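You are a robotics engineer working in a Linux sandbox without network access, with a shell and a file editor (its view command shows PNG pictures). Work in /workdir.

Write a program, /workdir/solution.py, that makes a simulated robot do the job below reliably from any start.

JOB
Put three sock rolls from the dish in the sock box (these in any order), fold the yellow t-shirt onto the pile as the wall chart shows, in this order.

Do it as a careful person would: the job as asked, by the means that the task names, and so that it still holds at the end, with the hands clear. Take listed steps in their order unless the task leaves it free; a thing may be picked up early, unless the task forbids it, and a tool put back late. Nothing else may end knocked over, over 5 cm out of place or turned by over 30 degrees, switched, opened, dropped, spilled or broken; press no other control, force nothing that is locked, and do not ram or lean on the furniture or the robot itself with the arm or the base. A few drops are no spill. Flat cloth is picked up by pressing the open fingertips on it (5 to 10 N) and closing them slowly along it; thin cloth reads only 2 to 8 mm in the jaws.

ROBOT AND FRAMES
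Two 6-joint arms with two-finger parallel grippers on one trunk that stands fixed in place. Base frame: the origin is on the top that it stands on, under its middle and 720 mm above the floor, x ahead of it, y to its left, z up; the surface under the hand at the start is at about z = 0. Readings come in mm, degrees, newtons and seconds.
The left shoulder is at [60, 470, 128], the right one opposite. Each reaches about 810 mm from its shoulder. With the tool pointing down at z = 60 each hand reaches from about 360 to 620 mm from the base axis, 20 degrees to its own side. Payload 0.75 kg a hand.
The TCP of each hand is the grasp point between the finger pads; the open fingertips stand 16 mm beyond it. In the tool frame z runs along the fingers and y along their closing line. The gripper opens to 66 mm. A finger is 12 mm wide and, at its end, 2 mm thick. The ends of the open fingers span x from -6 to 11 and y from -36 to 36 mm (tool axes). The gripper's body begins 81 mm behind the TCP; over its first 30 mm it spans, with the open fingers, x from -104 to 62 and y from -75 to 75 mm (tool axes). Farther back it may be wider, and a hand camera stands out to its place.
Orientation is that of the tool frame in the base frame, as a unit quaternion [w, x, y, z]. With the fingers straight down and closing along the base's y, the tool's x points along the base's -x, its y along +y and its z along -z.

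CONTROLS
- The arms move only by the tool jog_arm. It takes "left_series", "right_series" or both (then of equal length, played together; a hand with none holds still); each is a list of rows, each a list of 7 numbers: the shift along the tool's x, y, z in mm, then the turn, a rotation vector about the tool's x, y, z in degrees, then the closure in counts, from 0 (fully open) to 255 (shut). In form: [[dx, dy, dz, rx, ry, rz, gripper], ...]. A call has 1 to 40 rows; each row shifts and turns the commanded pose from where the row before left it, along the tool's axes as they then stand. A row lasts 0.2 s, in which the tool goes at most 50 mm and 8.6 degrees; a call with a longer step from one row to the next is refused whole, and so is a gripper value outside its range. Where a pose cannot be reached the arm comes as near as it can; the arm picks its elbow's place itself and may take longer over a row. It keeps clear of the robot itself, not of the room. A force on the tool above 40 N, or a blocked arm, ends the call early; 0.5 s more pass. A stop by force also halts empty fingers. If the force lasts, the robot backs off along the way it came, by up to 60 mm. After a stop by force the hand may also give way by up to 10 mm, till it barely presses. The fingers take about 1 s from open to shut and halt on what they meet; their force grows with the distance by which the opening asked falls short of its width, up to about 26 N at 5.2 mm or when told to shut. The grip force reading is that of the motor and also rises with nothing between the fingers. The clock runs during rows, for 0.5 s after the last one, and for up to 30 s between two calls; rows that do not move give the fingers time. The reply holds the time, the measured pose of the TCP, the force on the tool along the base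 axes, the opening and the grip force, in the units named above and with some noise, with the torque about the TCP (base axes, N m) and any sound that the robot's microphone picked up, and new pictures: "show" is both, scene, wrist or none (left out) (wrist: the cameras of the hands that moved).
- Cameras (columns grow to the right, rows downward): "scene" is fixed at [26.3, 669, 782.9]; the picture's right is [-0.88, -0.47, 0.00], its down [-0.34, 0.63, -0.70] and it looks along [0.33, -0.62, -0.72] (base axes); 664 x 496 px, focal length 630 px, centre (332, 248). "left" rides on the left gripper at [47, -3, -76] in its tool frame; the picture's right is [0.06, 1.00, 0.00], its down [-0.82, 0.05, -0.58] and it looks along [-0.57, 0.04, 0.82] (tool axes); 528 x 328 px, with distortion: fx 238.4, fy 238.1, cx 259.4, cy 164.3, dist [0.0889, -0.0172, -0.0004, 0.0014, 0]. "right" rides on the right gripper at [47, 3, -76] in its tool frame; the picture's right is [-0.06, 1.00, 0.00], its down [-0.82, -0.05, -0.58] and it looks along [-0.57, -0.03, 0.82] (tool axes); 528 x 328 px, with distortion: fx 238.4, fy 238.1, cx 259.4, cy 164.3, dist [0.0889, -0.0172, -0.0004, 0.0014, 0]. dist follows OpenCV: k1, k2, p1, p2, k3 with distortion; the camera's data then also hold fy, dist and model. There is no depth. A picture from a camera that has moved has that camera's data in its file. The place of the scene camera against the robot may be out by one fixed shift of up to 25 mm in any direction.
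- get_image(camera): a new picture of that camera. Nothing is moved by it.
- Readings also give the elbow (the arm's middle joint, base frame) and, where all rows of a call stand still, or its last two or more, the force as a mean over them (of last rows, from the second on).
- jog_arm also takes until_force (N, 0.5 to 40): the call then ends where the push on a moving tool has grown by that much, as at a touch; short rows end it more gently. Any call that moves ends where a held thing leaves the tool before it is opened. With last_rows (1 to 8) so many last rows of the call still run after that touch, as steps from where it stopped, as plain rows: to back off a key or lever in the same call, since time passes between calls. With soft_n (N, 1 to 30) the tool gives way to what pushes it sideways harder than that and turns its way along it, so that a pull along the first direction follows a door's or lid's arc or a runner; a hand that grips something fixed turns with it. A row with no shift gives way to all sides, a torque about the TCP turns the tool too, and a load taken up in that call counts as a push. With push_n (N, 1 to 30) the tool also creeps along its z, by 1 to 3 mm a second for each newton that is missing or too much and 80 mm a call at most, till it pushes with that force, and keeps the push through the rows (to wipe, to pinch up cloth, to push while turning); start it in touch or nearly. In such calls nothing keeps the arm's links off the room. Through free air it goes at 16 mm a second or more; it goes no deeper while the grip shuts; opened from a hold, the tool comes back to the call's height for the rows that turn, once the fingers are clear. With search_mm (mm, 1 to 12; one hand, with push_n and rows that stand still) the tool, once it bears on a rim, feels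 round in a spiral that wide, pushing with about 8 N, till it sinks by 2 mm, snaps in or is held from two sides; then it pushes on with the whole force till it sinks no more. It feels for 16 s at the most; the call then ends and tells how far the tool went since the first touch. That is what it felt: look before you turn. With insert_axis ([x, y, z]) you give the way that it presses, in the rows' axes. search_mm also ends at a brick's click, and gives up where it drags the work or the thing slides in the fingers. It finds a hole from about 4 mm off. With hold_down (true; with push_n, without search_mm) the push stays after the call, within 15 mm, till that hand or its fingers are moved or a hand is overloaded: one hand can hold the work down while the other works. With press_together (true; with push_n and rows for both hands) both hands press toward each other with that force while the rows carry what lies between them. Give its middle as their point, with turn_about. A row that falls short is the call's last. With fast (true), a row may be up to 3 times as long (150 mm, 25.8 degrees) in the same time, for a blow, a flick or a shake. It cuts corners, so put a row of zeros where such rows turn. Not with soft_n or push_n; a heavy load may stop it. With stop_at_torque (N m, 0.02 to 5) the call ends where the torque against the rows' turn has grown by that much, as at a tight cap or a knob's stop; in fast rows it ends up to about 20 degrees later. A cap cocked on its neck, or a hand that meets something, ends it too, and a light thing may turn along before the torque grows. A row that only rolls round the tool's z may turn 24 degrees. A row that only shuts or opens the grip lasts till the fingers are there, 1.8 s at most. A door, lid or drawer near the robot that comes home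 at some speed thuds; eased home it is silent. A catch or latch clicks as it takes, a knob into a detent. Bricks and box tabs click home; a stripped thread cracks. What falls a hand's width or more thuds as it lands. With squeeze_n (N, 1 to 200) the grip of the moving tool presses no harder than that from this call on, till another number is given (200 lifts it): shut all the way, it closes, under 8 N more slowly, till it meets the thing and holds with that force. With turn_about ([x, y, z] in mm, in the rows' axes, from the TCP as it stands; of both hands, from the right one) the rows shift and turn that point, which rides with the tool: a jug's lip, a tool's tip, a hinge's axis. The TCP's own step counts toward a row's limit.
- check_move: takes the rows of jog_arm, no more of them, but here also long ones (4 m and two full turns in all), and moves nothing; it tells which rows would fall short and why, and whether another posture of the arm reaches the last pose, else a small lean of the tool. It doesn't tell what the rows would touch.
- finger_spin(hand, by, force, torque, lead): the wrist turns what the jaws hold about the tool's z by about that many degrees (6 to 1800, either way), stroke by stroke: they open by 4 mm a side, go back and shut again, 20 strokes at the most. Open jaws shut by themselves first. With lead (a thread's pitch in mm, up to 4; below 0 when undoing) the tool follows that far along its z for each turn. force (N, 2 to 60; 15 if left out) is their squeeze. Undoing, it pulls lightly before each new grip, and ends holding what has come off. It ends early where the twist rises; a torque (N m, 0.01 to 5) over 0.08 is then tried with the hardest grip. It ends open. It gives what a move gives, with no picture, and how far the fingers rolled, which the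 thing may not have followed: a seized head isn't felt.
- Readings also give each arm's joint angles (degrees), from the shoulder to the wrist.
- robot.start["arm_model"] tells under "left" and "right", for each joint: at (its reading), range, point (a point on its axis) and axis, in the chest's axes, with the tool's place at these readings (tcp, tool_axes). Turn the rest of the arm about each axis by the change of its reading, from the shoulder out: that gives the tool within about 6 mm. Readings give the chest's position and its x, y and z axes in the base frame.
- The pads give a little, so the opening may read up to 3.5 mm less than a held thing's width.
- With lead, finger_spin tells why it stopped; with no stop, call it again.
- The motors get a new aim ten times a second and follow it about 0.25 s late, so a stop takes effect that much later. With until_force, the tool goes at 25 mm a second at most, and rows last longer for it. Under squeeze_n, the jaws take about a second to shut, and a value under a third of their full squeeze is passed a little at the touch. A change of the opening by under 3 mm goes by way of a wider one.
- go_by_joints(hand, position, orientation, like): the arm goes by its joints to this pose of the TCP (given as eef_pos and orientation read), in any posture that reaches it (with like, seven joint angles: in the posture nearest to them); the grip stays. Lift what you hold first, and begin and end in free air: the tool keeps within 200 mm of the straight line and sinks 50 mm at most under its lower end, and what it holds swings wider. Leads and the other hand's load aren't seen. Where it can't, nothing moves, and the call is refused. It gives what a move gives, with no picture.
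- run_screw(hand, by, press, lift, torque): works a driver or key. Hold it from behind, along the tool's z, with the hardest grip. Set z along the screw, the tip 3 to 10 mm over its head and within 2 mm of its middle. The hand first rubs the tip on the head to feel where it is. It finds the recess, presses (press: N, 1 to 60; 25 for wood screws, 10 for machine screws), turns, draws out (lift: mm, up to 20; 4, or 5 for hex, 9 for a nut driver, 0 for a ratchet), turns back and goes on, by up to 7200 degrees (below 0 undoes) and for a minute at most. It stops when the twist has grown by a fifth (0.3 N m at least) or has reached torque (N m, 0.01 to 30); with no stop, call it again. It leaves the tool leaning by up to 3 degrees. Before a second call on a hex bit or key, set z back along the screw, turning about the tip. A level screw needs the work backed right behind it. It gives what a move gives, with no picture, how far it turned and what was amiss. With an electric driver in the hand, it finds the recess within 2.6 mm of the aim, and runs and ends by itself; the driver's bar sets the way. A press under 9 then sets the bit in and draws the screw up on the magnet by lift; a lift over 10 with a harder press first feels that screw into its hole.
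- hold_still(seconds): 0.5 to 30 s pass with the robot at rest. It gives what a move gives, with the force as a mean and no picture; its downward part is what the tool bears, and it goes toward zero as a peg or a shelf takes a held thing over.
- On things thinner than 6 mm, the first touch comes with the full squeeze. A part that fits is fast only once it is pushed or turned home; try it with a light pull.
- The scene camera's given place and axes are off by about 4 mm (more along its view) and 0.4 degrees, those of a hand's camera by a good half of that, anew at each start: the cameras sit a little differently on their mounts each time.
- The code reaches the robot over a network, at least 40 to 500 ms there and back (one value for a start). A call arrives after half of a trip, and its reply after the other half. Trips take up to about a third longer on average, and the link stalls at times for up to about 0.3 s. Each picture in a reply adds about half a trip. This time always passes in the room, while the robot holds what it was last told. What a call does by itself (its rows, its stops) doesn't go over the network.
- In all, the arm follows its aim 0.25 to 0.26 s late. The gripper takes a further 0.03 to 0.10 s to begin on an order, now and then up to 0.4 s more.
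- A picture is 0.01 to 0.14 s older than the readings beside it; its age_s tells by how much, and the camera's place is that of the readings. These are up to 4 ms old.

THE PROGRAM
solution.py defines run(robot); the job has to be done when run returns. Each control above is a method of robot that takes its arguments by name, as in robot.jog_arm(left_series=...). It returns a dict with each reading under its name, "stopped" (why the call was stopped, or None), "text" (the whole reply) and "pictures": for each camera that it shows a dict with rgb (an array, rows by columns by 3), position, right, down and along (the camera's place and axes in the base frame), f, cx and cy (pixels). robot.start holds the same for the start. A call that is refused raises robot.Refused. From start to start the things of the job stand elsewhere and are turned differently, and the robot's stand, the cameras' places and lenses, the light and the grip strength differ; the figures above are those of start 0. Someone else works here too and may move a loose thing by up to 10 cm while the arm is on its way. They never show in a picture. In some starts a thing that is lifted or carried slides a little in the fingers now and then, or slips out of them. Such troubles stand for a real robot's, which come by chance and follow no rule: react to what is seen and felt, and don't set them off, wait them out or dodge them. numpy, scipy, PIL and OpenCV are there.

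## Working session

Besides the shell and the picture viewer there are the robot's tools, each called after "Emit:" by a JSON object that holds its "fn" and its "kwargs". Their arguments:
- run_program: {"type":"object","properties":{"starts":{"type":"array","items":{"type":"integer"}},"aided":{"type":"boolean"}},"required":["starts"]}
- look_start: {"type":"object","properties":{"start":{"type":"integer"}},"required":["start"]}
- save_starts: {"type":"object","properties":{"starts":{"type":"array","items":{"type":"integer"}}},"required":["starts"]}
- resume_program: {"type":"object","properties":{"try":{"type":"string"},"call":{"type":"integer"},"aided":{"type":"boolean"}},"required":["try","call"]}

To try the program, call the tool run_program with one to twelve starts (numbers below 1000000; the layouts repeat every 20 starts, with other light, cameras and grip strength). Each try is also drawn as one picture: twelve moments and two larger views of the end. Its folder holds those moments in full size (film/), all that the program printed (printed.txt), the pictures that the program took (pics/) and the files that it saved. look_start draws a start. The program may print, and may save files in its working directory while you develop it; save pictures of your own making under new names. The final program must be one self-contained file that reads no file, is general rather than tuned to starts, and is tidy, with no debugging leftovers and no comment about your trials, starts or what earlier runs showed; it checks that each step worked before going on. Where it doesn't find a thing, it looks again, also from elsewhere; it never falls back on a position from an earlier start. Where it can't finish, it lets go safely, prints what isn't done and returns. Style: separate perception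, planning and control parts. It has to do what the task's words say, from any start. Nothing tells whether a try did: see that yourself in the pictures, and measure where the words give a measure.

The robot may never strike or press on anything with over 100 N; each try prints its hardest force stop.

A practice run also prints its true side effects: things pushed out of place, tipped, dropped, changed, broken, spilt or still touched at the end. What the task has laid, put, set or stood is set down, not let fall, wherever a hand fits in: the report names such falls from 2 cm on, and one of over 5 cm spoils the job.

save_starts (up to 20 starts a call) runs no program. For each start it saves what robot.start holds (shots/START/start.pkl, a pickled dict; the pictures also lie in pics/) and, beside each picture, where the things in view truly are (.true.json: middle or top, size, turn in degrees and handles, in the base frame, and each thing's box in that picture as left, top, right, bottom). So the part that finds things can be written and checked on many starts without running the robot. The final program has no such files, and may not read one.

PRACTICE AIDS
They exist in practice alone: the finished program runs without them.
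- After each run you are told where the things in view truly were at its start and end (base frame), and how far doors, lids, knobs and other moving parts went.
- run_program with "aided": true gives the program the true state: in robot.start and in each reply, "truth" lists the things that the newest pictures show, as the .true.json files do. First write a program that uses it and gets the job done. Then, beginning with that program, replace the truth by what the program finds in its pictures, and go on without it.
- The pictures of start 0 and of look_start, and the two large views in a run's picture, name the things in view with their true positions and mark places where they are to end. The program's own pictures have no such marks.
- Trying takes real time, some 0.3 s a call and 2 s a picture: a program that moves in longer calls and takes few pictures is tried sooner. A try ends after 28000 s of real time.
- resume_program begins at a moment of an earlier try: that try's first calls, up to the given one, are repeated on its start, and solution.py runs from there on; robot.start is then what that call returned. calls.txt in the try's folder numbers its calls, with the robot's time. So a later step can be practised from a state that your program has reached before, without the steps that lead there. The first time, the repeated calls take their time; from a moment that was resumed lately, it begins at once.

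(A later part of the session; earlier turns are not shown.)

```bash
cd /workdir && cat src/30_planning.py src/40_control.py
```

```text
# ---------------------------------------------------------------------------
# Planning
# ---------------------------------------------------------------------------

# Postures of the left arm, mirrored by the right: varied views of the room, and the whole table.
SURVEY = [(-12, -34, 121, -7, 37, 41), (3, -12, 101, -53, 101, 12), (-50, -21, 118, 17, 44, -1),
          (-23, 8, 42, -4, 97, -3), (-33, 9, 48, -14, 107, -19), (-50, -7, 55, 3, 117, -30),
          (-60, -24, 93, 59, 64, -58), (-53, -23, 95, -15, 72, -49), (-39, -25, 115, -29, 25, -72)]
OVERVIEW = (-19, -11, 38, -59, 100, -140)
CAMERA = np.array([47.0, 0.0, -76.0]) - TIP  # from the fingertips, tool axes
SIGHT = unit(np.array([-0.67, 0.0, 0.74]))  # the camera's clearest line between the open fingers

# A hold on an edge of the cloth: the inner finger stands `depth` inside the edge point.
Pinch = namedtuple("Pinch", "edge outward depth gap pitch")


def viewing_pose(arm, target, distance, yaw, pitch):
    """A pose from which the target shows between the open fingers."""
    axes = turn(z=yaw) @ turn(y=180 - pitch)
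    for _ in range(3):
        pose = arm.pose(target - axes @ (CAMERA + distance * SIGHT), yaw, pitch)
        axes = pose.axes
    return pose


def top_pose(arm, target, distance):
    return viewing_pose(arm, target, distance, arm.azimuth(target) + 148 * arm.side, -36)


def is_inside(block, point):
    along, across = block.frame.local(point)
    return abs(along) < block.length / 2 - 5 and abs(across) < block.width / 2 - 5


def free_slot(box, socks):
    """The first of three places along the box that has room, else the roomiest."""
    slots = [box.frame.point(share * (box.length / 2 - 53)) for share in (-1, 0, 1)]
    slots.sort(key=lambda slot: slot[1])
    return max(slots, key=lambda slot: min([48] + [length(slot - sock.origin) for sock in socks]))


def middle_line(box, pile):
    """The y on which the spread shirt clears both the box and the pile."""
    def edge(block, side):
        return min(side * block.frame.point(a * block.length / 2, b * block.width / 2)[1]
                   for a in (-1, 1) for b in (-1, 1))

    return float(np.clip(min(-15, max(edge(box, 1) - 245, (edge(box, 1) - edge(pile, -1)) / 2)), -70, 0))


def pinch_pose(arm, pinch, z):
    middle = pinch.edge - pinch.outward * (pinch.depth - pinch.gap / 2)
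    yaw = arm.easy_yaw(middle, heading(pinch.outward) + 90)
    return arm.pose(at_height(middle, z), yaw, pinch.pitch)


def share_out(hands, points):
    """Give the left hand the point that lies farther left."""
    return dict(zip(hands, sorted(points, key=lambda point: -point[1])))


def tip_pinches(hands, cloth, tips):
    """Holds just inside two outer points of a heap."""
    pinches = {}
    for hand, tip in share_out(hands, tips).items():
        outward = unit(tip - cloth.centre)
        spot = cloth.extreme(outward, tip, 30) - 22 * outward
        pinches[hand] = Pinch(spot, direction(hand.arm.azimuth(spot) + 90), 20, 40, 20)
    return pinches


def side_of(frame, hand):
    """The level direction across the frame toward a hand's own side."""
    return frame.across * np.sign(frame.across[1] * hand.side)


def hem_corner(cloth, shirt, outward):
    return cloth.extreme(unit(outward - shirt.along), shirt.origin + HALF_WIDTH * outward, 60)


def hem_pinches(hands, cloth, hem):
    pinches = {}
    for hand in hands:
        outward = side_of(hem, hand)
        edge = cloth.exit(hem_corner(cloth, hem, outward) - 18 * outward + 30 * hem.along, -hem.along)
        pinches[hand] = Pinch(edge, -hem.along, *P["hem"], 15)
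    return pinches


def pair_poses(hands, middle, span, pitch):
    """Both hands facing each other across the table, their jaws closing fore and aft."""
    return {hand: hand.arm.pose(np.add(middle, [0, hand.side * span / 2, 0]), -80 * hand.side, pitch)
            for hand in hands}


def laying_path(way):
    """The (x, z, pitch) of hands that lower a hanging cloth and draw it out along x."""
    start, end = (570, 125) if way < 0 else (125, 565)
    return [(start + 25 * way, 470, 60), (start, 420, 55), (start + 100 * way, 320, 45),
            (start + 280 * way, 140, 30), (end - 70 * way, 50, 25), (end, 14, 25)]


def arc(start, end, rise, points=8):
    """Half an ellipse from one point over to another, `rise` times as high as a half circle."""
    angles = np.linspace(0, np.pi, points + 1)[1:]
    return [start + (end - start) * (1 - np.cos(t)) / 2 + UP * rise * np.sin(t) * length(end - start) / 2
            for t in angles]
# ---------------------------------------------------------------------------
# Control
# ---------------------------------------------------------------------------

WIDE = 66.0  # the jaws' full opening
PRESS = 11.0  # the force reading, friction included, with which fingertips press on cloth
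SAFE_HEIGHT = 170.0
ROW_SHIFT, ROW_TURN, ROWS_PER_CALL = 49.5, 8.5, 40

Sample = namedtuple("Sample", "joints gap touching")


class Obstructed(Exception):
    """A move ended on a force stop or a blocked arm."""


def standoff(arm, pose):
    """A pose above another one and a little toward the arm's own side."""
    inward = np.clip(200 - arm.side * pose.tip[1], 0, 90)
    return arm.pose(at_height(pose.tip, SAFE_HEIGHT) + [0, arm.side * inward, 0], *attitude_of(pose))


class Hand:
    """One gripper: its readings, its aim, and the rows that lead it there."""

    def __init__(self, name, side, reading):
        self.name, self.side, self.arm = name, side, Arm(side)
        self.reading = reading
        self.gap = self.width if self.width > 15 else 0.0
        self.resync()

    def resync(self):
        """Take the measured pose for the commanded one, as the robot does after a stop."""
        self.command = self.read_pose
        self.joints = self.arm.inverse(self.command)
        self.sense = np.zeros(6)

    @property
    def read_pose(self):
        axes = Rotation.from_quat(np.roll(self.reading[self.name + "_orientation"], -1)).as_matrix()
        return Pose(self.reading[self.name + "_eef_pos"] + axes @ TIP, axes)

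    @property
    def tip(self):
        return self.arm.forward(self.arm.inverse(self.read_pose) + self.arm.offsets).tip

    @property
    def aim(self):
        return self.arm.forward(self.joints + self.arm.offsets)

    @property
    def attitude(self):
        return attitude_of(self.aim)

    @property
    def holds_cloth(self):
        return self.gap == 0 and self.width > 0.7

    @property
    def width(self):
        return self.reading[self.name + "_width"]

    @property
    def force(self):
        now = self.reading[self.name + "_wrist_force"]
        return np.array(self.reading.get(self.name + "_mean force", now))

    def shifted(self, shift):
        return Pose(self.aim.tip + shift, self.aim.axes)

    def lag(self):
        """By how much the soft joints trail their command, from weight and friction."""
        q, sense = self.joints, self.sense
        lever = np.sin(np.radians([q[1] + Arm.SLANT, q[1] + q[2]])).mean()
        sag = np.array([0, 0.6 - 2.1 * lever, 0.2 * lever - 0.15, 0, 0, 0])
        friction = np.array([0.2, 0.3 + lever, 0.75 - 0.7 * lever, 0.2, 0.2, 0.2])
        return sag + friction * sense

    def next_row(self, sample):
        """The row toward a sample, and whether it gets there."""
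        if not sample.touching:
            self.sense = np.clip(self.sense + (sample.joints - self.joints) / 0.3, -1, 1)
        self.joints = sample.joints
        old, new = self.command, self.arm.forward(self.joints + self.lag())
        tcp = old.tip - old.axes @ TIP
        shift = old.axes.T @ (new.tip - new.axes @ TIP - tcp)
        twist = turn_between(old.axes, new.axes)
        if sample.gap != self.gap and length(shift) < 0.5:
            shift[0] += 1.0  # a row that only works the jaws would wait for them
        share = 1 / max(1.0, length(shift) / ROW_SHIFT, length(twist) / ROW_TURN)
        shift, twist = np.round(shift * share, 4), np.round(twist * share, 4)
        axes = old.axes @ turn(*twist)
        self.command, self.gap = Pose(tcp + old.axes @ shift + axes @ TIP, axes), sample.gap
        counts = int(np.clip(round(255 * (1 - self.gap / WIDE)), 0, 255))
        return [*shift.tolist(), *twist.tolist(), counts], share == 1


class Motion:
    """A path for one or both hands, put together leg by leg and then run."""

    def __init__(self, rig, hands):
        self.rig = rig
        self.samples = [{hand: Sample(hand.joints, hand.gap, False) for hand in hands}]

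    def _add(self, rows, joints_at, gap, touching=False):
        last = self.samples[-1]
        for t in np.arange(1, rows + 1) / rows:
            self.samples.append({
                hand: Sample(joints_at[hand](t) if hand in joints_at else was.joints,
                             was.gap if gap is None else was.gap + t * (gap - was.gap), touching)
                for hand, was in last.items()})
        return self

    def line(self, goals, gap=None, step=42.0, rows=1, touching=False):
        """Take the fingertips straight to their poses, by at most step a row."""
        def leg(arm, start, shift, twist):
            return lambda t: arm.inverse(
                Pose(start.tip + t * shift, start.axes @ turn(*t * twist))) - arm.offsets

        legs = {}
        for hand, goal in goals.items():
            start = hand.arm.forward(self.samples[-1][hand].joints + hand.arm.offsets)
            shift, twist = goal.tip - start.tip, turn_between(start.axes, goal.axes)
            rows = max(rows, int(np.ceil(max(length(shift) / step, length(twist) / 8))))
            legs[hand] = leg(hand.arm, start, shift, twist)
        return self._add(rows, legs, gap, touching)

    def swing(self, goals, gap=None):
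        """Go to the poses through free air with every joint turning evenly."""
        def leg(start, end):
            return lambda t: start + t * (end - start)

        legs, rows = {}, 1
        for hand, goal in goals.items():
            legs[hand] = leg(self.samples[-1][hand].joints, hand.arm.inverse(goal) - hand.arm.offsets)
            way = [hand.arm.forward(legs[hand](t)) for t in np.linspace(0, 1, 7)]
            for a, b in zip(way, way[1:]):
                pace = max(length(b.tip - a.tip) / 46, length(turn_between(a.axes, b.axes)) / 8.2)
                rows = max(rows, int(np.ceil(6 * pace)))
        return self._add(rows, legs, gap)

    def rest(self, rows=2, gap=None):
        return self._add(rows, {}, gap)

    def run(self, **options):
        todo = self.samples[1:]
        while todo:
            series, done_before, done = {hand: [] for hand in todo[0]}, [], 0
            while done < len(todo) and len(done_before) < ROWS_PER_CALL:
                steps = {hand: hand.next_row(sample) for hand, sample in todo[done].items()}
                for hand, (row, _) in steps.items():
                    series[hand].append(row)
                done_before.append(done)
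                done += all(arrived for _, arrived in steps.values())
            stop = self.rig.jog(series, **options)
            if stop:
                row = re.search(r"row (\d+)", stop)
                done = done_before[min(int(row.group(1)), len(done_before)) - 1 if row else -1]
                for hand in series:
                    hand.command, hand.gap = hand.read_pose, todo[done][hand].gap
                if "left the tool" not in stop:
                    for hand in series:
                        hand.resync()
                    raise Obstructed(stop)
            todo = todo[done:]


class Rig:
    """The robot with its two hands."""

    def __init__(self, robot):
        self.robot = robot
        self.left, self.right = Hand("left", 1, robot.start), Hand("right", -1, robot.start)
        self.hands = (self.left, self.right)

    def motion(self, hands):
        return Motion(self, hands)

    def jog(self, series, **options):
        reply = self.robot.jog_arm(**{hand.name + "_series": rows for hand, rows in series.items()},
                                   **options)
        for hand in self.hands:
            hand.reading = reply
        return reply["stopped"] or ("out of reach" if "out of reach" in reply["text"] else None)

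    def look(self, hand):
        picture = self.robot.get_image(camera=hand.name)["pictures"][hand.name]
        return View(picture, hand.arm, hand.arm.inverse(hand.read_pose), hand.width)

    def look_from(self, poses):
        """Rise clear of the table, go to the poses with open jaws and take their pictures."""
        self.rise(self.motion(poses), poses).swing(poses, gap=WIDE).rest(1).run()
        return [self.look(hand) for hand in poses]

    def postures(self, q):
        return {hand: hand.arm.forward(hand.arm.mirrored(q)) for hand in self.hands}

    @staticmethod
    def rise(motion, hands):
        low = {hand: standoff(hand.arm, hand.aim) for hand in hands if hand.aim.tip[2] < SAFE_HEIGHT - 10}
        return motion.line(low) if low else motion

    def approach(self, poses, gap=WIDE):
        """Come down on poses from above and from each hand's own side."""
        motion = self.rise(self.motion(poses), poses)
        motion.swing({hand: standoff(hand.arm, pose) for hand, pose in poses.items()}, gap=gap)
        motion.line(poses).rest(1).run()

    def pinch(self, poses, gap, shifts):
        """Press the open fingertips on the cloth and shut them along it, moving on by the shifts."""
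        drift = {hand: np.clip(at_height(hand.tip - hand.aim.tip), -6, 6) for hand in poses}

        def lowered(z):
            return {hand: Pose(at_height(pose.tip, z) - 0.7 * drift[hand], pose.axes)
                    for hand, pose in poses.items()}

        self.motion(poses).line(lowered(32), gap=gap, rows=2).line(lowered(-4), step=12).rest().run()
        for _ in range(4):
            lacking = {hand: PRESS - hand.force[2] for hand in poses if hand.force[2] < PRESS - 2.5}
            if not lacking:
                break
            deeper = {hand: hand.shifted(-UP * min(6.0, force)) for hand, force in lacking.items()}
            self.motion(deeper).line(deeper, touching=True).rest().run()
        shut = {hand: hand.shifted(shifts[hand]) for hand in poses}
        self.motion(poses).line(shut, gap=0.0, rows=int(gap / 5), touching=True).rest().run(squeeze_n=200)

    def let_go(self, shifts, sweep=1.0, gap=22.0):
        """Open while moving on by the shifts, stroke farther that way, and rise."""
        def moved(share, z):
            return {hand: hand.arm.pose(hand.aim.tip + share * shift + z * UP, *hand.attitude)
                    for hand, shift in shifts.items()}

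        motion = self.motion(shifts).line(moved(1, 0), gap=gap, rows=3)
        motion.line(moved(1 + sweep, 0), step=15).line(moved(1 + sweep, 70)).run()
```

```bash
cd /workdir && cat src/50_job.py; cat dev/x2.py dev/r1.py
```

```text
# ---------------------------------------------------------------------------
# The job
# ---------------------------------------------------------------------------

SOCKS_WANTED = 3
SOCK_GRIP_Z, SOCK_CARRY_Z, SOCK_SQUEEZE = 11.0, 100.0, 14.0


class StepFailed(Exception):
    """A step did not have its effect; the job looks again and carries on from what it sees."""


class SockJob:
    """Moves the sock rolls into the box with the left hand while the right one watches the box."""

    PLACES = [(370, 320), (300, 200), (470, 250), (450, 430), (260, 380)]

    def __init__(self, rig):
        self.rig, self.hand, self.watcher = rig, rig.left, rig.right
        self.box, self.socks = None, []

    def look(self):
        self.box, self.socks = None, []
        for place in self.PLACES:
            view, = self.rig.look_from({self.hand: top_pose(self.hand.arm, at_height(place), 540)})
            self.box = self.box or find_box(view)
            self.socks += [sock for sock in find_socks(view)
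                           if all(length(sock.origin - known.origin) > 25 for known in self.socks)]
            log("socks", [(s.origin[:2], round(s.yaw)) for s in self.socks], self.box and (self.box.frame.origin, self.box.frame.yaw, self.box[1:]))  #DEV
            if self.box and len(self.socks) >= SOCKS_WANTED:
                break

    def stored(self):
        return [sock for sock in self.socks if is_inside(self.box, sock.origin)]

    def run(self):
        for _ in range(12):
            self.look()
            if self.box is None:
                return False
            loose = [sock for sock in self.socks if sock not in self.stored()]
            if len(self.stored()) >= SOCKS_WANTED or not loose:
                break
            try:
                self.pick(min(loose, key=lambda sock: sock.origin[1]))
                self.put()
            except (StepFailed, Obstructed) as trouble:
                log("TROUBLE", trouble)  #DEV
                self.rig.let_go({self.hand: np.zeros(3)}, gap=max(50.0, self.hand.gap))
        return len(self.stored()) >= SOCKS_WANTED

    def above(self, point, yaw, z):
        arm = self.hand.arm
        return {self.hand: arm.pose(at_height(point, z), arm.easy_yaw(point, yaw))}

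    def pick(self, sock):
        rig, hand, target = self.rig, self.hand, self.box.frame.point(0, 0, 30)
        post = viewing_pose(self.watcher.arm, target, 600, self.watcher.arm.azimuth(target), 5)
        rig.motion([self.watcher]).swing({self.watcher: post}).run()
        rig.approach(self.above(sock.origin, sock.yaw, SOCK_CARRY_Z))
        for _ in range(3):
            expected = sock.origin
            sock = min(find_socks(rig.look(hand)), key=lambda s: length(s.origin - expected), default=None)
            if sock is None or is_inside(self.box, sock.origin):
                raise StepFailed("the sock roll is no longer there")
            log("sock", sock.origin, sock.yaw)  #DEV
            if length(sock.origin - expected) < 15:
                break
            rig.motion([hand]).line(self.above(sock.origin, sock.yaw, SOCK_CARRY_Z)).rest(1).run()
        motion = rig.motion([hand]).line(self.above(sock.origin, sock.yaw, 55), gap=58.0)
        motion.line(self.above(sock.origin, sock.yaw, SOCK_GRIP_Z), step=15).rest(1).run()
        rig.motion([hand]).rest(1, gap=0.0).rest(5).run(squeeze_n=SOCK_SQUEEZE)
        rig.motion([hand]).line(self.above(sock.origin, sock.yaw, SOCK_CARRY_Z), step=25).run()
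        if hand.width < 12:
            raise StepFailed("no sock roll in the hand")

    def put(self):
        rig, hand, stored = self.rig, self.hand, self.stored()
        box = find_box(rig.look(self.watcher))
        log("watch", box and (box.frame.origin, box.frame.yaw, box[1:]))  #DEV
        slot, yaw = free_slot(self.box, stored), self.box.frame.yaw + 90
        rig.motion([hand]).line(self.above(slot, yaw, SOCK_CARRY_Z), step=30).rest(1).run()
        box = find_box(rig.look(self.watcher)); rig.look(hand)
        log("watch", box and (box.frame.origin, box.frame.yaw, box[1:]))  #DEV
        rig.motion([hand]).line(self.above(slot, yaw, SOCK_GRIP_Z), step=18).rest(1).run()
        rig.let_go({hand: np.zeros(3)}, gap=min(WIDE, hand.width + 14))


class ShirtJob:
    """Spreads, folds and stacks the shirt."""

    def __init__(self, rig, box):
        self.rig, self.hands = rig, rig.hands
        self.pile = self.find_pile()
        self.middle = middle_line(box, self.pile)
        log("middle", self.middle)  #DEV
        self.cloth = None

    def find_pile(self):
        hand = self.rig.right
        for place in [(360, -440), (280, -400), (460, -450), (380, -320)]:
            view, = self.rig.look_from({hand: top_pose(hand.arm, at_height(place), 540)})
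            pile = find_pile(view)
            log("pile", pile and (pile.frame.origin, pile.frame.yaw, pile[1:]))  #DEV
            if pile:
                view, = self.rig.look_from({hand: top_pose(hand.arm, pile.frame.point(0, 0, 40), 400)})
                pile = find_pile(view) or pile
                log("pile", pile and (pile.frame.origin, pile.frame.yaw, pile[1:]))  #DEV
                return pile

    def look(self):
        self.cloth = find_cloth(self.rig.look_from(self.rig.postures(OVERVIEW)))
        snap("look")  #DEV
        if self.cloth is None:
            raise StepFailed("the shirt is not to be seen")

    def take(self, plan, hover=70.0):
        """Pinch the cloth where the plan says, which is asked again after a look from close by."""
        rig, pinches = self.rig, plan(self.cloth)
        rig.approach({hand: pinch_pose(hand.arm, pinch, hover) for hand, pinch in pinches.items()})
        empty = list(pinches)
        for attempt in range(3):
            for hand in empty:
                self.cloth = refine_cloth(self.cloth, rig.look(hand))
            for hand in empty:
                pinch = plan(self.cloth)[hand]
                log("pinch", hand.name, "moved", pinch.edge - pinches[hand].edge, pinch, np.array(attitude_of(pinch_pose(hand.arm, pinch, 0))))  #DEV
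                pinches[hand] = pinch._replace(depth=pinch.depth + 6 * attempt, gap=pinch.gap + 4 * attempt)
            rig.pinch({hand: pinch_pose(hand.arm, pinches[hand], 0) for hand in empty}, pinches[empty[0]].gap,
                      {hand: -pinches[hand].outward * pinches[hand].gap * 0.4 for hand in empty})
            [rig.look(hand) for hand in empty]  #DEV
            rig.motion(empty).line({hand: Pose(at_height(hand.aim.tip, 12), hand.aim.axes) for hand in empty}).run()
            empty = [hand for hand in empty if not hand.holds_cloth]
            if not empty:
                return pinches
            log("MISSED", [h.name for h in empty])  #DEV
            raised = {hand: pinch_pose(hand.arm, pinches[hand], hover) for hand in empty}
            rig.motion(empty).rest(2, gap=15.0).line(raised).rest(3, gap=WIDE).rest(1).run()
        raise StepFailed("the cloth could not be pinched")

    def hang_and_lay(self, way, span=None):
        """Lift the cloth with both hands, stretch it unless its span is known, and lay it out."""
        rig, hands, (left, right) = self.rig, self.hands, self.hands
        path = laying_path(way)
        x = float(np.clip((left.tip[0] + right.tip[0]) / 2, 280, 400))
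        known, span = span is not None, span or length(left.tip - right.tip)
        motion = rig.motion(hands).line({h: h.arm.pose(at_height(h.aim.tip, 80), *h.attitude) for h in hands})
        motion.line(pair_poses(hands, (x, self.middle, 300), span, 40))
        motion.line(pair_poses(hands, (x, self.middle, 490), span, 60)).run()
        while not known and span < 560:
            span += 35
            rig.motion(hands).line(pair_poses(hands, (x, self.middle, 490), span, 60)).rest().run()
            if span - length(left.tip - right.tip) > 14:
                known, span = True, length(left.tip - right.tip) - 10
        motion = rig.motion(hands)
        for x, z, pitch in path:
            motion.line(pair_poses(hands, (x, self.middle, z), span, pitch))
        motion.run()
        rig.let_go({hand: np.array([11.0 * way, 0, 0]) for hand in hands})

    def spread(self):
        way = None
        for _ in range(5):
            self.look()
            hems = find_hems(self.cloth)
            shirt = find_spread_shirt(self.cloth, hems)
            if shirt and self.is_face_down(shirt):
                return shirt
            if hems:
                hem = shirt or hems[0]
                pinches = self.take(lambda cloth: hem_pinches(self.hands, cloth, hem))
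                way = np.sign(hem.along[0]) * (1 if shirt else -1)
                if not shirt and P["flip"]: way = 1  #DEV
                self.hang_and_lay(way, length(np.subtract(*(pinch.edge for pinch in pinches.values()))) + 4)
            else:
                tips = max(combinations(self.cloth.corners(), 2), key=lambda pair: length(np.subtract(*pair)))
                self.take(lambda cloth: tip_pinches(self.hands, cloth, tips), hover=130.0)
                self.hang_and_lay(1)
        raise StepFailed("the shirt would not spread")

    def is_face_down(self, shirt):
        hand = self.rig.right
        target = shirt.point(SHIRT_LENGTH - 45)
        self.rig.look_from({hand: viewing_pose(hand.arm, target, 250, hand.arm.azimuth(target) - 110, -25)})
        return True
P=dict(hem=(26,36),flip=False,fs=88,fh=81,zs=38,zh=20,sc_hem=(20,36,-3,.5),sc_all=(20,60,0,.5),sc_drag=(20,60,0,.5))
def side_pose(arm,tip,inward,tilt,camera,roll=0.0):
    fingers=turn(*tilt*np.cross(inward,UP))@-UP
    x=np.cos(np.radians(roll))*camera-np.sin(np.radians(roll))*unit(UP+inward-((UP+inward)@fingers)*fingers)
    return arm.pose(tip,*attitude_of(Pose(tip,np.c_[x,np.cross(fingers,x),fingers])))
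def edge_fold(job,plan,goal,z,stroke):
    rig=job.rig; (hand,pinch),=job.take(plan).items()
    start=hand.aim.tip; end=at_height(goal(start),z); yaw=hand.attitude[0]; inward=-pinch.outward
    m=rig.motion([hand])
    for p in arc(start,end,.8,6): m.line({hand:hand.arm.pose(p,yaw)},step=32)
    m.run(); snap('folded'); rig.look(hand)
    m=rig.motion([hand]).line({hand:hand.arm.pose(end+inward*stroke,yaw)},gap=50,rows=4)
    m.line({hand:hand.arm.pose(end+inward*(stroke+15)+UP*25,yaw)},step=15).line({hand:hand.arm.pose(end+UP*90,yaw)}).run()
    job.cloth=refine_cloth(job.cloth,rig.look(hand))
def sides(job,S):
    c0=job.cloth
    for h in job.hands:
        o=side_of(S,h); tip=c0.extreme(unit(o+.25*S.along),S.point(320)+200*o,110); U=lambda p:(p-S.origin)@o; log('sleeve',U(tip),S.local(tip)[0])
        edge_fold(job,lambda c:{h:Pinch(c.extreme(unit(o+.25*S.along),tip,60)-6*S.along,o,26,36,0)},lambda s:s-o*2*(U(s)-P['fs']),P['zs'],12)
        edge_fold(job,lambda c:{h:Pinch(c.exit(hem_corner(c,S,o)+20*S.along-30*o,o),o,26,36,0)},lambda s:S.point(20)+o*(2*P['fh']-120),P['zh'],18)
        job.rig.motion([h]).line({h:h.arm.pose(S.point(120,0,200)+260*o,h.attitude[0])}).run()
    job.look()
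def strip(job,S):
    F,g=job.cloth.fit(S,outline_points([(0,0),(0,92),(400,92)],[(415,0),(428,55)])); a,c=F.local(job.cloth.outline)
    log('strip',F.origin,round(F.yaw,1),g.mean().round(1),'len',np.array([a.min(),a.max()]),np.array([(v,c[abs(a-v)<6].min(),c[abs(a-v)<6].max()) for v in(15,100,200,300,385) if v<a.max()]).round().tolist()); return F
def scoop(job,edges,camera,tilt,gap,inside,share,z=0):
    """edges: hand -> (point, inward); the lower tip goes `share` of the way in closing"""
    rig=job.rig; s,c=np.sin(np.radians(tilt)),np.cos(np.radians(tilt)); drift={h:np.zeros(3) for h in edges}
    def at(d,h,g): return {H:side_pose(H.arm,at_height(p,z+h+s*g/2)+i*(d+c*g/2)-drift[H],i,tilt,camera) for H,(p,i) in edges.items()}
    rig.approach(at(inside-18,36,gap),gap=gap)
    rig.motion(edges).line(at(inside-10,10,gap),step=14).rest(1).run()
    drift={h:np.clip(h.tip-h.aim.tip,-7,7) for h in edges}
    rig.motion(edges).line(at(inside,0,gap),step=8).rest(1).run(); [rig.look(h) for h in edges]
    rig.motion(edges).line(at(inside+share*c*gap,3,0),gap=0,rows=7,touching=True).rest().run(squeeze_n=200); [rig.look(h) for h in edges]
def pat(job,h,spots,yaw,z=0):
    rig=job.rig; at=lambda p,k:{h:h.arm.pose(at_height(p,z+k),yaw,20)}
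    rig.approach(at(spots[0],45)); m=rig.motion([h])
    for p in spots: m.line(at(p,45)).line(at(p,-5),step=18).rest(1).line(at(p,45),step=25)
    m.run()
def roll_over(job,out,path,u,camera,tag):
    rig=job.rig; H=job.hands; m=rig.motion(H)
    for k,(p,roll,tilt,*du) in enumerate(path):
        m.line({h:side_pose(h.arm,p+(u[h]+sum(du))*out[h],-out[h],tilt,camera,roll) for h in H},step=35)
        if k in(len(path)//2,len(path)-1): m.run(); snap(tag); m=rig.motion(H)
    [rig.look(h) for h in H]
    release(job,{h:out[h] for h in H})
def release(job,out,gap=24):
    m=job.rig.motion(out); go=lambda d,z:{h:h.arm.pose(h.aim.tip+d*out[h]+UP*z,*h.attitude) for h in out}
    m.line(go(0,6),gap=gap,rows=3).line(go(24,6),step=12).line(go(40,70),step=25).run()
def hem_up(job,F):
    H=job.hands; out={h:side_of(F,h) for h in H}; E={h:job.cloth.exit(F.point(20),out[h]) for h in H}
    scoop(job,{h:(E[h],-out[h]) for h in H},F.along,*P['sc_hem'])
    A=arc(F.point(20,0,15),F.point(380,0,32),.85,10)
    w=length(E[H[0]]-E[H[1]])/2-15; log('hem half',w+15)
    roll_over(job,out,[(F.point(20,0,20),0,45,0)]+[(p,18*(k+1),60 if k<9 else 50,-10*(k in(7,8))) for k,p in enumerate(A)],{h:w for h in H},F.along,'hem'); job.look()
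def packet(job,F):
    a,c=F.local(job.cloth.outline); log('packet',np.array([a.min(),a.max(),c.min(),c.max()])); return a.min()
def turn_over(job,F,x):
    H=job.hands; out={h:side_of(F,h) for h in H}; v=372; vf=packet(job,F); R=v-vf; E={h:job.cloth.exit(F.point(v),out[h]) for h in H}
    scoop(job,{h:(E[h],-out[h]) for h in H},-F.along,*P['sc_all'])
    u={h:(E[h]-F.origin)@out[h]-26 for h in H}
    shift=(x-F.point(vf-110)[0])/F.along[0]; log('shift',shift)
    path=[(F.point(v,0,22),0,45)]
    for t in(22,45,68,90): path.append((F.point(vf+R*np.cos(np.radians(t)),0,10+R*np.sin(np.radians(t))),t,60))
    path.append((F.point(vf+shift+20,0,R+12),105,60))
    for t in(112,135,158,180): path.append((F.point(vf+shift+20+(R+20)*np.cos(np.radians(t)),0,20+(R-10)*np.sin(np.radians(t))),min(180,t+15),60 if t<180 else 45))
    roll_over(job,out,path,u,-F.along,'turn'); job.look()
    return Frame(F.point(vf+shift-110),F.yaw+180)
PACKET=outline_points([(-110,0),(-110,93),(92,93),(110,55),(100,0)])
def fit_packet(job,G):
    G,g=job.cloth.fit(Frame(job.cloth.centre,G.yaw),PACKET); a,c=G.local(job.cloth.outline); log('fit',G.origin,round(G.yaw,1),g.mean().round(1),np.array([a.min(),a.max(),c.min(),c.max()])); return G
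def drag(job,G):
    rig=job.rig; h=rig.right; pile=job.pile.frame
    rig.look_from({rig.left:viewing_pose(rig.left.arm,pile.point(0,60,40),480,-80,15)})
    e=job.cloth.exit(G.point(-6),-G.across)
    scoop(job,{h:(e,G.across)},-G.along,*P['sc_drag'])
    s=h.aim.tip; a,c=G.local(s); end=pile.point(a,c); D=length(end-at_height(s)); d=unit(end-at_height(s)); w=90-c
    m=rig.motion([h])
    for left,z,tilt,cut in[(D,25,45,0),(w+90,40,45,1),(w+20,88,45,0),(w-40,95,45,1),(w-100,75,30,1),(0,56,15,1)]:
        Y=Frame(end,G.yaw+(1-left/D)*wrap(pile.yaw-G.yaw))
        m.line({h:side_pose(h.arm,at_height(end-d*left,z),Y.across,tilt,-Y.along)},step=22)
        if cut: m.run(); snap('drag'); rig.look(rig.left); m=rig.motion([h])
    release(job,{h:-pile.across},20); result(job)
def result(job):
    rig=job.rig; h=rig.right; pile=job.pile.frame
    v,=rig.look_from({h:top_pose(h.arm,pile.point(0,0,40),400)}); snap('end'); rig.look(rig.left)
    b=find_block(v,'yellow',46,64); log('RESULT',b and (np.array([*pile.local(b.frame.origin),wrap(b.frame.yaw-pile.yaw,180),*b[1:]])))
def run(robot):
    job=restore(robot,'008_start40'); job.look(); S=find_spread_shirt(job.cloth,find_hems(job.cloth))
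    sides(job,S); F=strip(job,S); h=job.rig.left; o=side_of(F,h)
    pat(job,h,[job.cloth.exit(F.point(v),o)-7*o for v in(180,60)],heading(-o)); job.rig.motion([h]).line({h:h.arm.pose(F.point(120,0,200)+260*o,h.attitude[0])}).run(); snap('look pat')
    hem_up(job,F); G=turn_over(job,F,job.pile.frame.point(0,90)[0]); drag(job,fit_packet(job,G))
```

```bash
cd /workdir && cat dev/proxy.py dev/res.py dev/show.py dev/util.py dev/fake.py dev/widths.py; cat dev/x1.py | tail -30
```

```text
# ===== dev logging =====
import os, sys, time, pickle, traceback
np.set_printoptions(precision=1, suppress=True, linewidth=220)
cv2.setNumThreads(1)
START = int(re.findall(r'start(\d+)', os.getcwd())[-1]) if 'start' in os.getcwd() else -1
def log(*a):
    if START < 0: return print(*a)
    with open('log.txt', 'a') as f: print(*a, file=f)
class Proxy:
    me = None
    def __init__(s, robot):
        s.r, s.n, s.t0, s.truth, s.rig = robot, 0, time.time(), {}, None
        s.Refused = robot.Refused; s.start = robot.start; Proxy.me = s
        if 'left_width' not in s.start: s.start = robot.hold_still(seconds=0.5); s.n = 1
        s.last = s.start; s.rec('start', s.start)
    def tag(s):
        f = sys._getframe(2); names = []
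        while f and len(names) < 2:
            n = f.f_code.co_name
            if n not in ('jog', 'run', 'look_from') and n[0] not in '<_' and not (n == 'look' and 'hand' in f.f_locals): names.append(n)
            f = f.f_back
        return '.'.join(names[::-1])
    def rec(s, tag, r, rows=0):
        d = {k: v for k, v in {**{k: v for k, v in s.last.items() if k not in ('pictures', 'truth')}, **r}.items() if k != 'arm_model'}; d['tag'] = tag; d['n'] = s.n
        d['pictures'] = {c: dict(p, rgb=cv2.imencode('.png' if c != 'scene' else '.jpg', p['rgb'])[1]) for c, p in (r.get('pictures') or {}).items()}
        if s.rig: d['offsets'] = {h.name: h.arm.offsets.copy() for h in s.rig.hands}; d['aim'] = {h.name: (h.joints.copy(), h.sense.copy(), h.gap) for h in s.rig.hands}
        for t in r.get('truth') or []: s.truth[t['name']] = t
        with open('log.pkl', 'ab') as f: pickle.dump(d, f)
        out = []
        if 'left_width' in r:
            s.last = r
            for h in (s.rig.hands if s.rig else []):
                h.reading = r; out.append(f"| {h.name[0]} {h.tip.round().astype(int)} e{(h.tip - h.aim.tip).round().astype(int)} F{h.force.round().astype(int)} w{h.width}")
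        log(s.n, tag, f"r{rows} t{r.get('time_s')} real{time.time() - s.t0:.0f}" if out else '', (r.get('stopped') or '')[:70], *out); s.n += 1
    def jog_arm(s, **k):
        r = s.r.jog_arm(**k); s.rec(s.tag(), r, len(k.get('left_series') or k['right_series'])); return r
    def get_image(s, **k):
        r = s.r.get_image(**k); s.rec(s.tag() + ' img', r); return r
    def hold_still(s, **k):
        r = s.r.hold_still(**k); s.rec(s.tag(), r); return r
def snap(tag, cam='scene'):
    s = Proxy.me; r = s.r.get_image(camera=cam); s.rec('snap ' + tag, r)
    S = s.truth.get('small yellow t-shirt')
    if S and any(t['name'] == S['name'] for t in r.get('truth') or []): log('    truth', np.array(S['own_corners'] + [S['neck']]).astype(int).tolist(), 'top', S['top_z'], 'c', S['centre'])
_init = Rig.__init__
def _rig_init(self, robot): _init(self, robot); robot.rig = self
Rig.__init__ = _rig_init
_run = run
def run(robot):
    try: _run(Proxy(robot))
    except Exception: log(traceback.format_exc()); print(traceback.format_exc()[-400:])
def save_state(**k): pickle.dump({n:(np.r_[v.frame.origin[:2],v.frame.yaw,v.length,v.width] if hasattr(v,'frame') else [np.r_[a.offsets,a.camera_error,a.table_tint] for a in v]) for n,v in k.items()},open('state.pkl','wb'))
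def restore(robot,src):
    rig=Rig(robot); d='/workdir/runs/'+src; st=pickle.load(open(d+'/state.pkl','rb'))
    if START>=0: pickle.dump(st,open('state.pkl','wb'))
    for h,v in zip(rig.hands,st['arms']): h.arm.offsets,h.arm.camera_error,h.arm.table_tint=v[:6],v[6:12],v[12:]
    blk=lambda v:Block(Frame(v,v[2]),v[3],v[4])
    job=ShirtJob.__new__(ShirtJob); job.rig,job.hands,job.pile,job.box=rig,rig.hands,blk(st['pile']),blk(st['box']); job.middle=middle_line(job.box,job.pile)
    return job
"""show.py runs cols scale cam:tagregex[:slice] ... ; top/topl/topr rectified table; pile(l/r) rectified pile; crop/cropp scene crops"""
import sys,re; sys.path.insert(0,'/workdir/dev')
from util import *; from mont import mont
ims=[];lab=[]
for d in runs(sys.argv[1]):
  L=load(d); out=[]
  for a in sys.argv[4:]:
    c,t,*sl=a.split(':',2); k={'top':'scene','topl':'left','topr':'right','crop':'scene','cropp':'scene','pile':'right','zoomp':'scene'}.get(c,c)
    R=[r for r in L if re.search(t,f"{r['n']} {r['tag']}") and k in r['pictures']]
    if sl: R=eval(f'R[{sl[0]}]')
    for r in R:
        p=fixed(r,k)
        pile=np.array([t for t in truth0(d) if 'pink' in t['name']][0]['centre'])
        if c.startswith('top'): im=top(p,50,680,-330,250,1.5)
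        elif c=='pile': im=top(p,pile[0]-175,pile[0]+175,pile[1]-165,pile[1]+165,1,45)
        elif c in('crop','cropp','zoomp'):
            C=[330,-50,60] if c=='crop' else pile+[0,50,70] if c=='cropp' else pile+[0,0,15]; u,v=project(p,C); s=p['f']/np.linalg.norm(p['position']-C)*{'crop':620,'cropp':560,'zoomp':340}[c]/528
            im=cv2.warpAffine(p['rgb'][...,::-1],np.array([[s,0,u-264*s],[0,s,v-190*s]]),(528,380),flags=cv2.INTER_CUBIC|cv2.WARP_INVERSE_MAP)
        else: im=p['rgb'][...,::-1].copy()
        out.append((r['n'],len(out),im,f"{name(d)[3:]} {r['n']} {r['tag'].replace('snap ','')[-22:]}"))
  for o in sorted(out,key=lambda o:o[:2]): ims.append(o[2]); lab.append(o[3])
print(len(ims)); mont(ims,'/workdir/tmp/m.png',int(sys.argv[2]),float(sys.argv[3]),lab)
import pickle,numpy as np,cv2,glob,re,json,sys
sys.path.insert(0,'/workdir')
from scipy.spatial.transform import Rotation as Rot
np.set_printoptions(precision=1,suppress=True,linewidth=220)
class Pic(dict):
    def __getitem__(s,k):
        v=dict.__getitem__(s,k)
        return cv2.imdecode(v,1) if k=='rgb' and v.ndim<3 else v
def load(d):
    L=[]
    with open(d+'/log.pkl','rb') as f:
        while True:
            try: L.append(pickle.load(f))
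            except Exception: break
    for r in L: r['pictures']={c:Pic(p) for c,p in (r.get('pictures') or {}).items()}
    return L
def runs(pats): return [g for pat in pats.split(',') for g in sorted(glob.glob('/workdir/runs/'+pat))]
def name(d): return d.split('/')[-1].replace('_start','s')
def truth0(d):
    s=int(d.split('start')[-1])%20; T={}
    for f in glob.glob(f'/workdir/shots/{s}/pics/*.true.json'):
        for t in json.load(open(f))['things']: T[(t['name'],str(t.get('centre')))]=t
    return list(T.values())
def q2R(q): return Rot.from_quat([q[1],q[2],q[3],q[0]]).as_matrix()
def camR(p): return np.array([p['right'],p['down'],p['along']]).T
def D(p): return np.array(p.get('dist',np.zeros(5)),float)
def project(p,P):
    c=(np.asarray(P,float)-p['position'])@camR(p); z=np.maximum(c[...,2],1e-3); x=c[...,0]/z; y=c[...,1]/z
    k1,k2,p1,p2,k3=D(p); r2=np.minimum(x*x+y*y,3); g=1+k1*r2+k2*r2*r2
    xd=x*g+2*p1*x*y+p2*(r2+2*x*x); yd=y*g+p1*(r2+2*y*y)+2*p2*x*y
    uv=np.stack([xd*p['f']+p['cx'],yd*p.get('fy',p['f'])+p['cy']],-1); uv[(c[...,2]<1)|(r2>=3)]=-1e4
    return uv
def top(p,x0=-50,x1=750,y0=-650,y1=650,res=2,z=0):
    X,Y=np.meshgrid(np.arange(x1,x0,-res),np.arange(y1,y0,-res),indexing='ij')
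    uv=project(p,np.stack([X,Y,X*0+z],-1)).astype(np.float32)
    return cv2.remap(p['rgb'][...,::-1],uv[...,0],uv[...,1],cv2.INTER_CUBIC)
def view(S,r,h,arm=None):
    hand=S.Hand(h,1 if h=='left' else -1,r)
    if arm is None: arm=hand.arm; arm.offsets=r.get('offsets',{}).get(h,np.zeros(6))
    return S.View(r['pictures'][h],arm,hand.joints,hand.width)
def fixed(r,h):
    """picture with calibrated camera place"""
    from kin import fk,ik
    p=Pic(r['pictures'][h])
    if h=='scene' or 'offsets' not in r: return p
    q=ik(h,np.array(r[h+'_eef_pos']),q2R(r[h+'_orientation'])); P0,R0=fk(h,q); P1,R1=fk(h,q+r['offsets'][h]); M=R1@R0.T
    p['position']=P1+M@(p['position']-P0)
    for k in('right','down','along'): p[k]=M@p[k]
    return p
"""kinematic smoke test"""
import sys,time; sys.path.insert(0,'/workdir/dev')
from util import *
import solution as S
st=pickle.load(open('/workdir/shots/2/start.pkl','rb'))
class Fake:
    Refused=KeyError
    def __init__(s):
        s.start=dict(st); s.p={h:np.array(st[h+'_eef_pos']) for h in('left','right')}; s.R={h:q2R(st[h+'_orientation']) for h in s.p}; s.w={h:66 for h in s.p}; s.t=0; s.truth={'small yellow t-shirt':{'centre':[0,-70,0]}}; s.q={}
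    def jog_arm(s,**k):
        for h in s.p:
            rows=k.get(h+'_series',[]); assert len(rows)<=40; A=S.Arm(1 if h=='left' else -1)
            for r in rows:
                assert np.linalg.norm(r[:3])<=50 and np.linalg.norm(r[3:6])<=8.6 and 0<=r[6]<=255
                s.p[h]=s.p[h]+s.R[h]@r[:3]; s.R[h]=s.R[h]@S.turn(*r[3:6]); s.w[h]=max(66*(1-r[6]/255),36 if s.p[h][1]>225 and h=='left' and W['shirt']<0 else 3)
                q=A.inverse(S.Pose(s.p[h]+s.R[h]@S.TIP,s.R[h]))
                if max(abs(q[5]),abs(q[3]))>172 or q[4]>125 or q[4]<8 or q[1]>69 or (h in s.q and np.abs(q-s.q[h]).max()>35):
                    f=sys._getframe(3); print('  JOINT',h,q.round(),s.q[h].round(),f.f_code.co_name,f.f_back.f_code.co_name,f.f_back.f_back.f_code.co_name)
                s.q[h]=q
        s.t+=.8+.2*len(k.get('left_series') or k['right_series']); r={'stopped':None,'text':''}
        for h in s.p: r.update({h+'_eef_pos':s.p[h].tolist(),h+'_orientation':np.roll(Rot.from_matrix(s.R[h]).as_quat(),1).tolist(),h+'_width':s.w[h],h+'_wrist_force':[0,0,12]})
        return r
    def get_image(s,camera):
        h=camera; p=dict(st['pictures'][h]); M=s.R[h]@q2R(st[h+'_orientation']).T
        p['position']=s.p[h]+M@(p['position']-st[h+'_eef_pos'])
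        for k in('right','down','along'): p[k]=M@p[k]
        return {'pictures':{h:p}}
W={}
def poly(F,pts):
    pts=pts+[(a,-b) for a,b in pts[::-1]]; m=np.zeros(S.GRID.shape[:2],np.uint8)
    cv2.fillPoly(m,[np.array([((F.point(*p)-S.GRID[0,0])/S.CELL)[1::-1] for p in pts]).round().astype(np.int32)],1); return m
def rect(x,y,yaw,l,w): return poly(S.Frame((x,y),yaw),[(-l/2,w/2),(l/2,w/2)])
FLAT=[(0,156),(258,156),(240,175),(300,225),(392,133),(428,55),(415,1)]
def top_view(view,colour,z=0):
    if colour=='blue': m=rect(280,320,90,220,130)
    if colour=='pink': m=poly(S.Frame(W['pile'][:2],W['pile'][2]),[(-114,94),(100,94),(114,55),(100,1)])
    if colour=='red': m=sum(rect(280,320+56*(i-1),0,64,40) if i<W['socks'] else rect(450,250+72*i,0,64,40) for i in range(3))
    if colour=='yellow':
        F=W['F']; seq=[rect(280,-60,60,190,150),poly(S.Frame((300,-40),0),[(0,156),(200,165),(240,220),(260,220)]),poly(F,FLAT),poly(F,FLAT),poly(F,[(0,92),(410,92),(428,55),(415,1)]),poly(F,[(203,92),(410,92),(428,55),(415,1)])]
        seq.append(rect(394,-40,0,220,186)); m=seq[min(W['shirt'],6)]
    return (m>0).astype(np.int8)*2-1
if __name__=='__main__':
    S.top_view=top_view; S.calibrate=lambda *a:999; S.snap=lambda *a:0; S.log=print if len(sys.argv)>2 else lambda *a:0
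    _l,_p=S.ShirtJob.look,S.SockJob.put
    def l(s): W['shirt']+=1; _l(s)
    def p(s): _p(s); W['socks']+=1
    S.ShirtJob.look,S.SockJob.put=l,p
    for k in range(4):
         W.update(shirt=int(sys.argv[1]),socks=0,F=S.Frame((110,-40),0) if k%2 else S.Frame((550,-40),180),pile=[(282,-434,-3),(440,-450,-31),(400,-445,20),(301,-461,14)][k]); t=time.time(); f=Fake(); S._run(f); print(k,'sim',f.t,'cpu',time.time()-t)
    import resource; print(resource.getrusage(0).ru_maxrss/1024,'MB')
import sys; sys.path.insert(0,'/workdir/dev')
from util import *
for d in runs(sys.argv[1]):
    L=load(d); print('==',name(d)); cur={'left':[], 'right':[]}
    for r in L:
        if 'aim' not in r or 'img' in r['tag'] or 'snap' in r['tag']: continue
        out=[]
        for h in cur:
            if r['aim'][h][2]==0: cur[h].append((r['n'],r['tag'],r[h+'_width'],'!' if r.get('stopped') else ''))
            elif cur[h]:
                c=cur[h]; ws=[]
                for x in c:
                    if not ws or abs(x[2]-ws[-1][0])>.35 or x[3]: ws.append(x[2:])
                if c[0][2]<20: out.append(f"{h[0]} {c[0][0]}-{c[-1][0]} {c[-1][1].split('.')[-1][:8]} "+' '.join(f"{w}{s}" for w,s in ws))
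                cur[h]=[]
        if out: print('  ',' | '.join(out))
    m.run(); snap('hem'); rig.let_go({h:11*F.along for h in H},sweep=3); job.look(); return F
def carry(job,F):
    rig=job.rig; h=rig.right; pile=job.pile.frame
    F,g=job.cloth.fit(F,outline_points([(203,0),(203,92),(400,92)],[(415,0),(428,55)])); a,c=F.local(job.cloth.outline); log('packet',a.min(),a.max(),c.min(),c.max())
    rig.look_from({h:top_pose(h.arm,F.point(315,0,20),380)})
    p=job.take(lambda c:{h:Pinch(F.point(417),F.along,*P['collar'],0)},hover=90)[h]
    yaw=h.attitude[0]; s=h.aim.tip; L=a.max()-a.min()-11-p.depth
    m=rig.motion([h])
    for t in np.radians([20,40,60,80]): m.line({h:h.arm.pose(s-F.along*L*(1-np.cos(t))+UP*L*np.sin(t),yaw)},step=30)
    m.line({h:h.arm.pose(s-F.along*L*.9+UP*(L+85),yaw)},step=30).run(); snap('hang')
    yaw2=yaw+pile.yaw+180-F.yaw; e=job.pile.length/2-8-p.depth; s0=e-L-22
    m=rig.motion([h]).swing({h:h.arm.pose(pile.point(s0,0,L+95),yaw2)}).rest(3).run(); snap('over')
    m=rig.motion([h]).line({h:h.arm.pose(pile.point(s0,0,L+50),yaw2)})
    for t in np.radians([15,30,45]): m.line({h:h.arm.pose(pile.point(s0+(L+22)*np.sin(t),0,60+(L-10)*np.cos(t)),yaw2)},step=25)
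    m.run(); snap('mid'); m=rig.motion([h])
    for t in np.radians([60,75,90]): m.line({h:h.arm.pose(pile.point(s0+(L+22)*np.sin(t),0,60+(L-10)*np.cos(t)),yaw2)},step=25)
    m.run(); snap('down'); rig.let_go({h:13*pile.along},sweep=3,gap=28)
    v,=rig.look_from({h:top_pose(h.arm,pile.point(0,0,40),400)}); snap('end')
    b=find_block(v,'yellow',46,60); log('RESULT',b and (np.array(pile.local(b.frame.origin)),wrap(b.frame.yaw-pile.yaw,180),b[1:]))
    rig.look_from({rig.left:viewing_pose(rig.left.arm,pile.point(0,0,50),400,-80,28)})
def run(robot):
    k=START%20
    P.update(S=1+k%4,edge=[(26,36),(30,26),(24,20)][k%3],hem=[(26,36),(30,26),(24,20)][k%3],sweep=2,zrel=40,collar=[(42,54),(42,38)][k//6%2])
    rig=Rig(robot); views=[]
    for q in SURVEY+[OVERVIEW]: views+=rig.look_from(rig.postures(q))
    arms=[h.arm for h in rig.hands]; log('calib',calibrate(views,arms),*[np.r_[a.offsets,a.camera_error] for a in arms])
    for a in arms: learn_table_tint(views,a); log(a.table_tint*100)
    P['flip']=robot.truth['small yellow t-shirt']['centre'][1]>-60
    socks=SockJob(rig); log('SOCKS',socks.run()); snap('socks')
    job=ShirtJob(rig,socks.box); S=job.spread(); S=sleeves(job,S); sides(job,S); F=hem_up(job,S); carry(job,F)
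```

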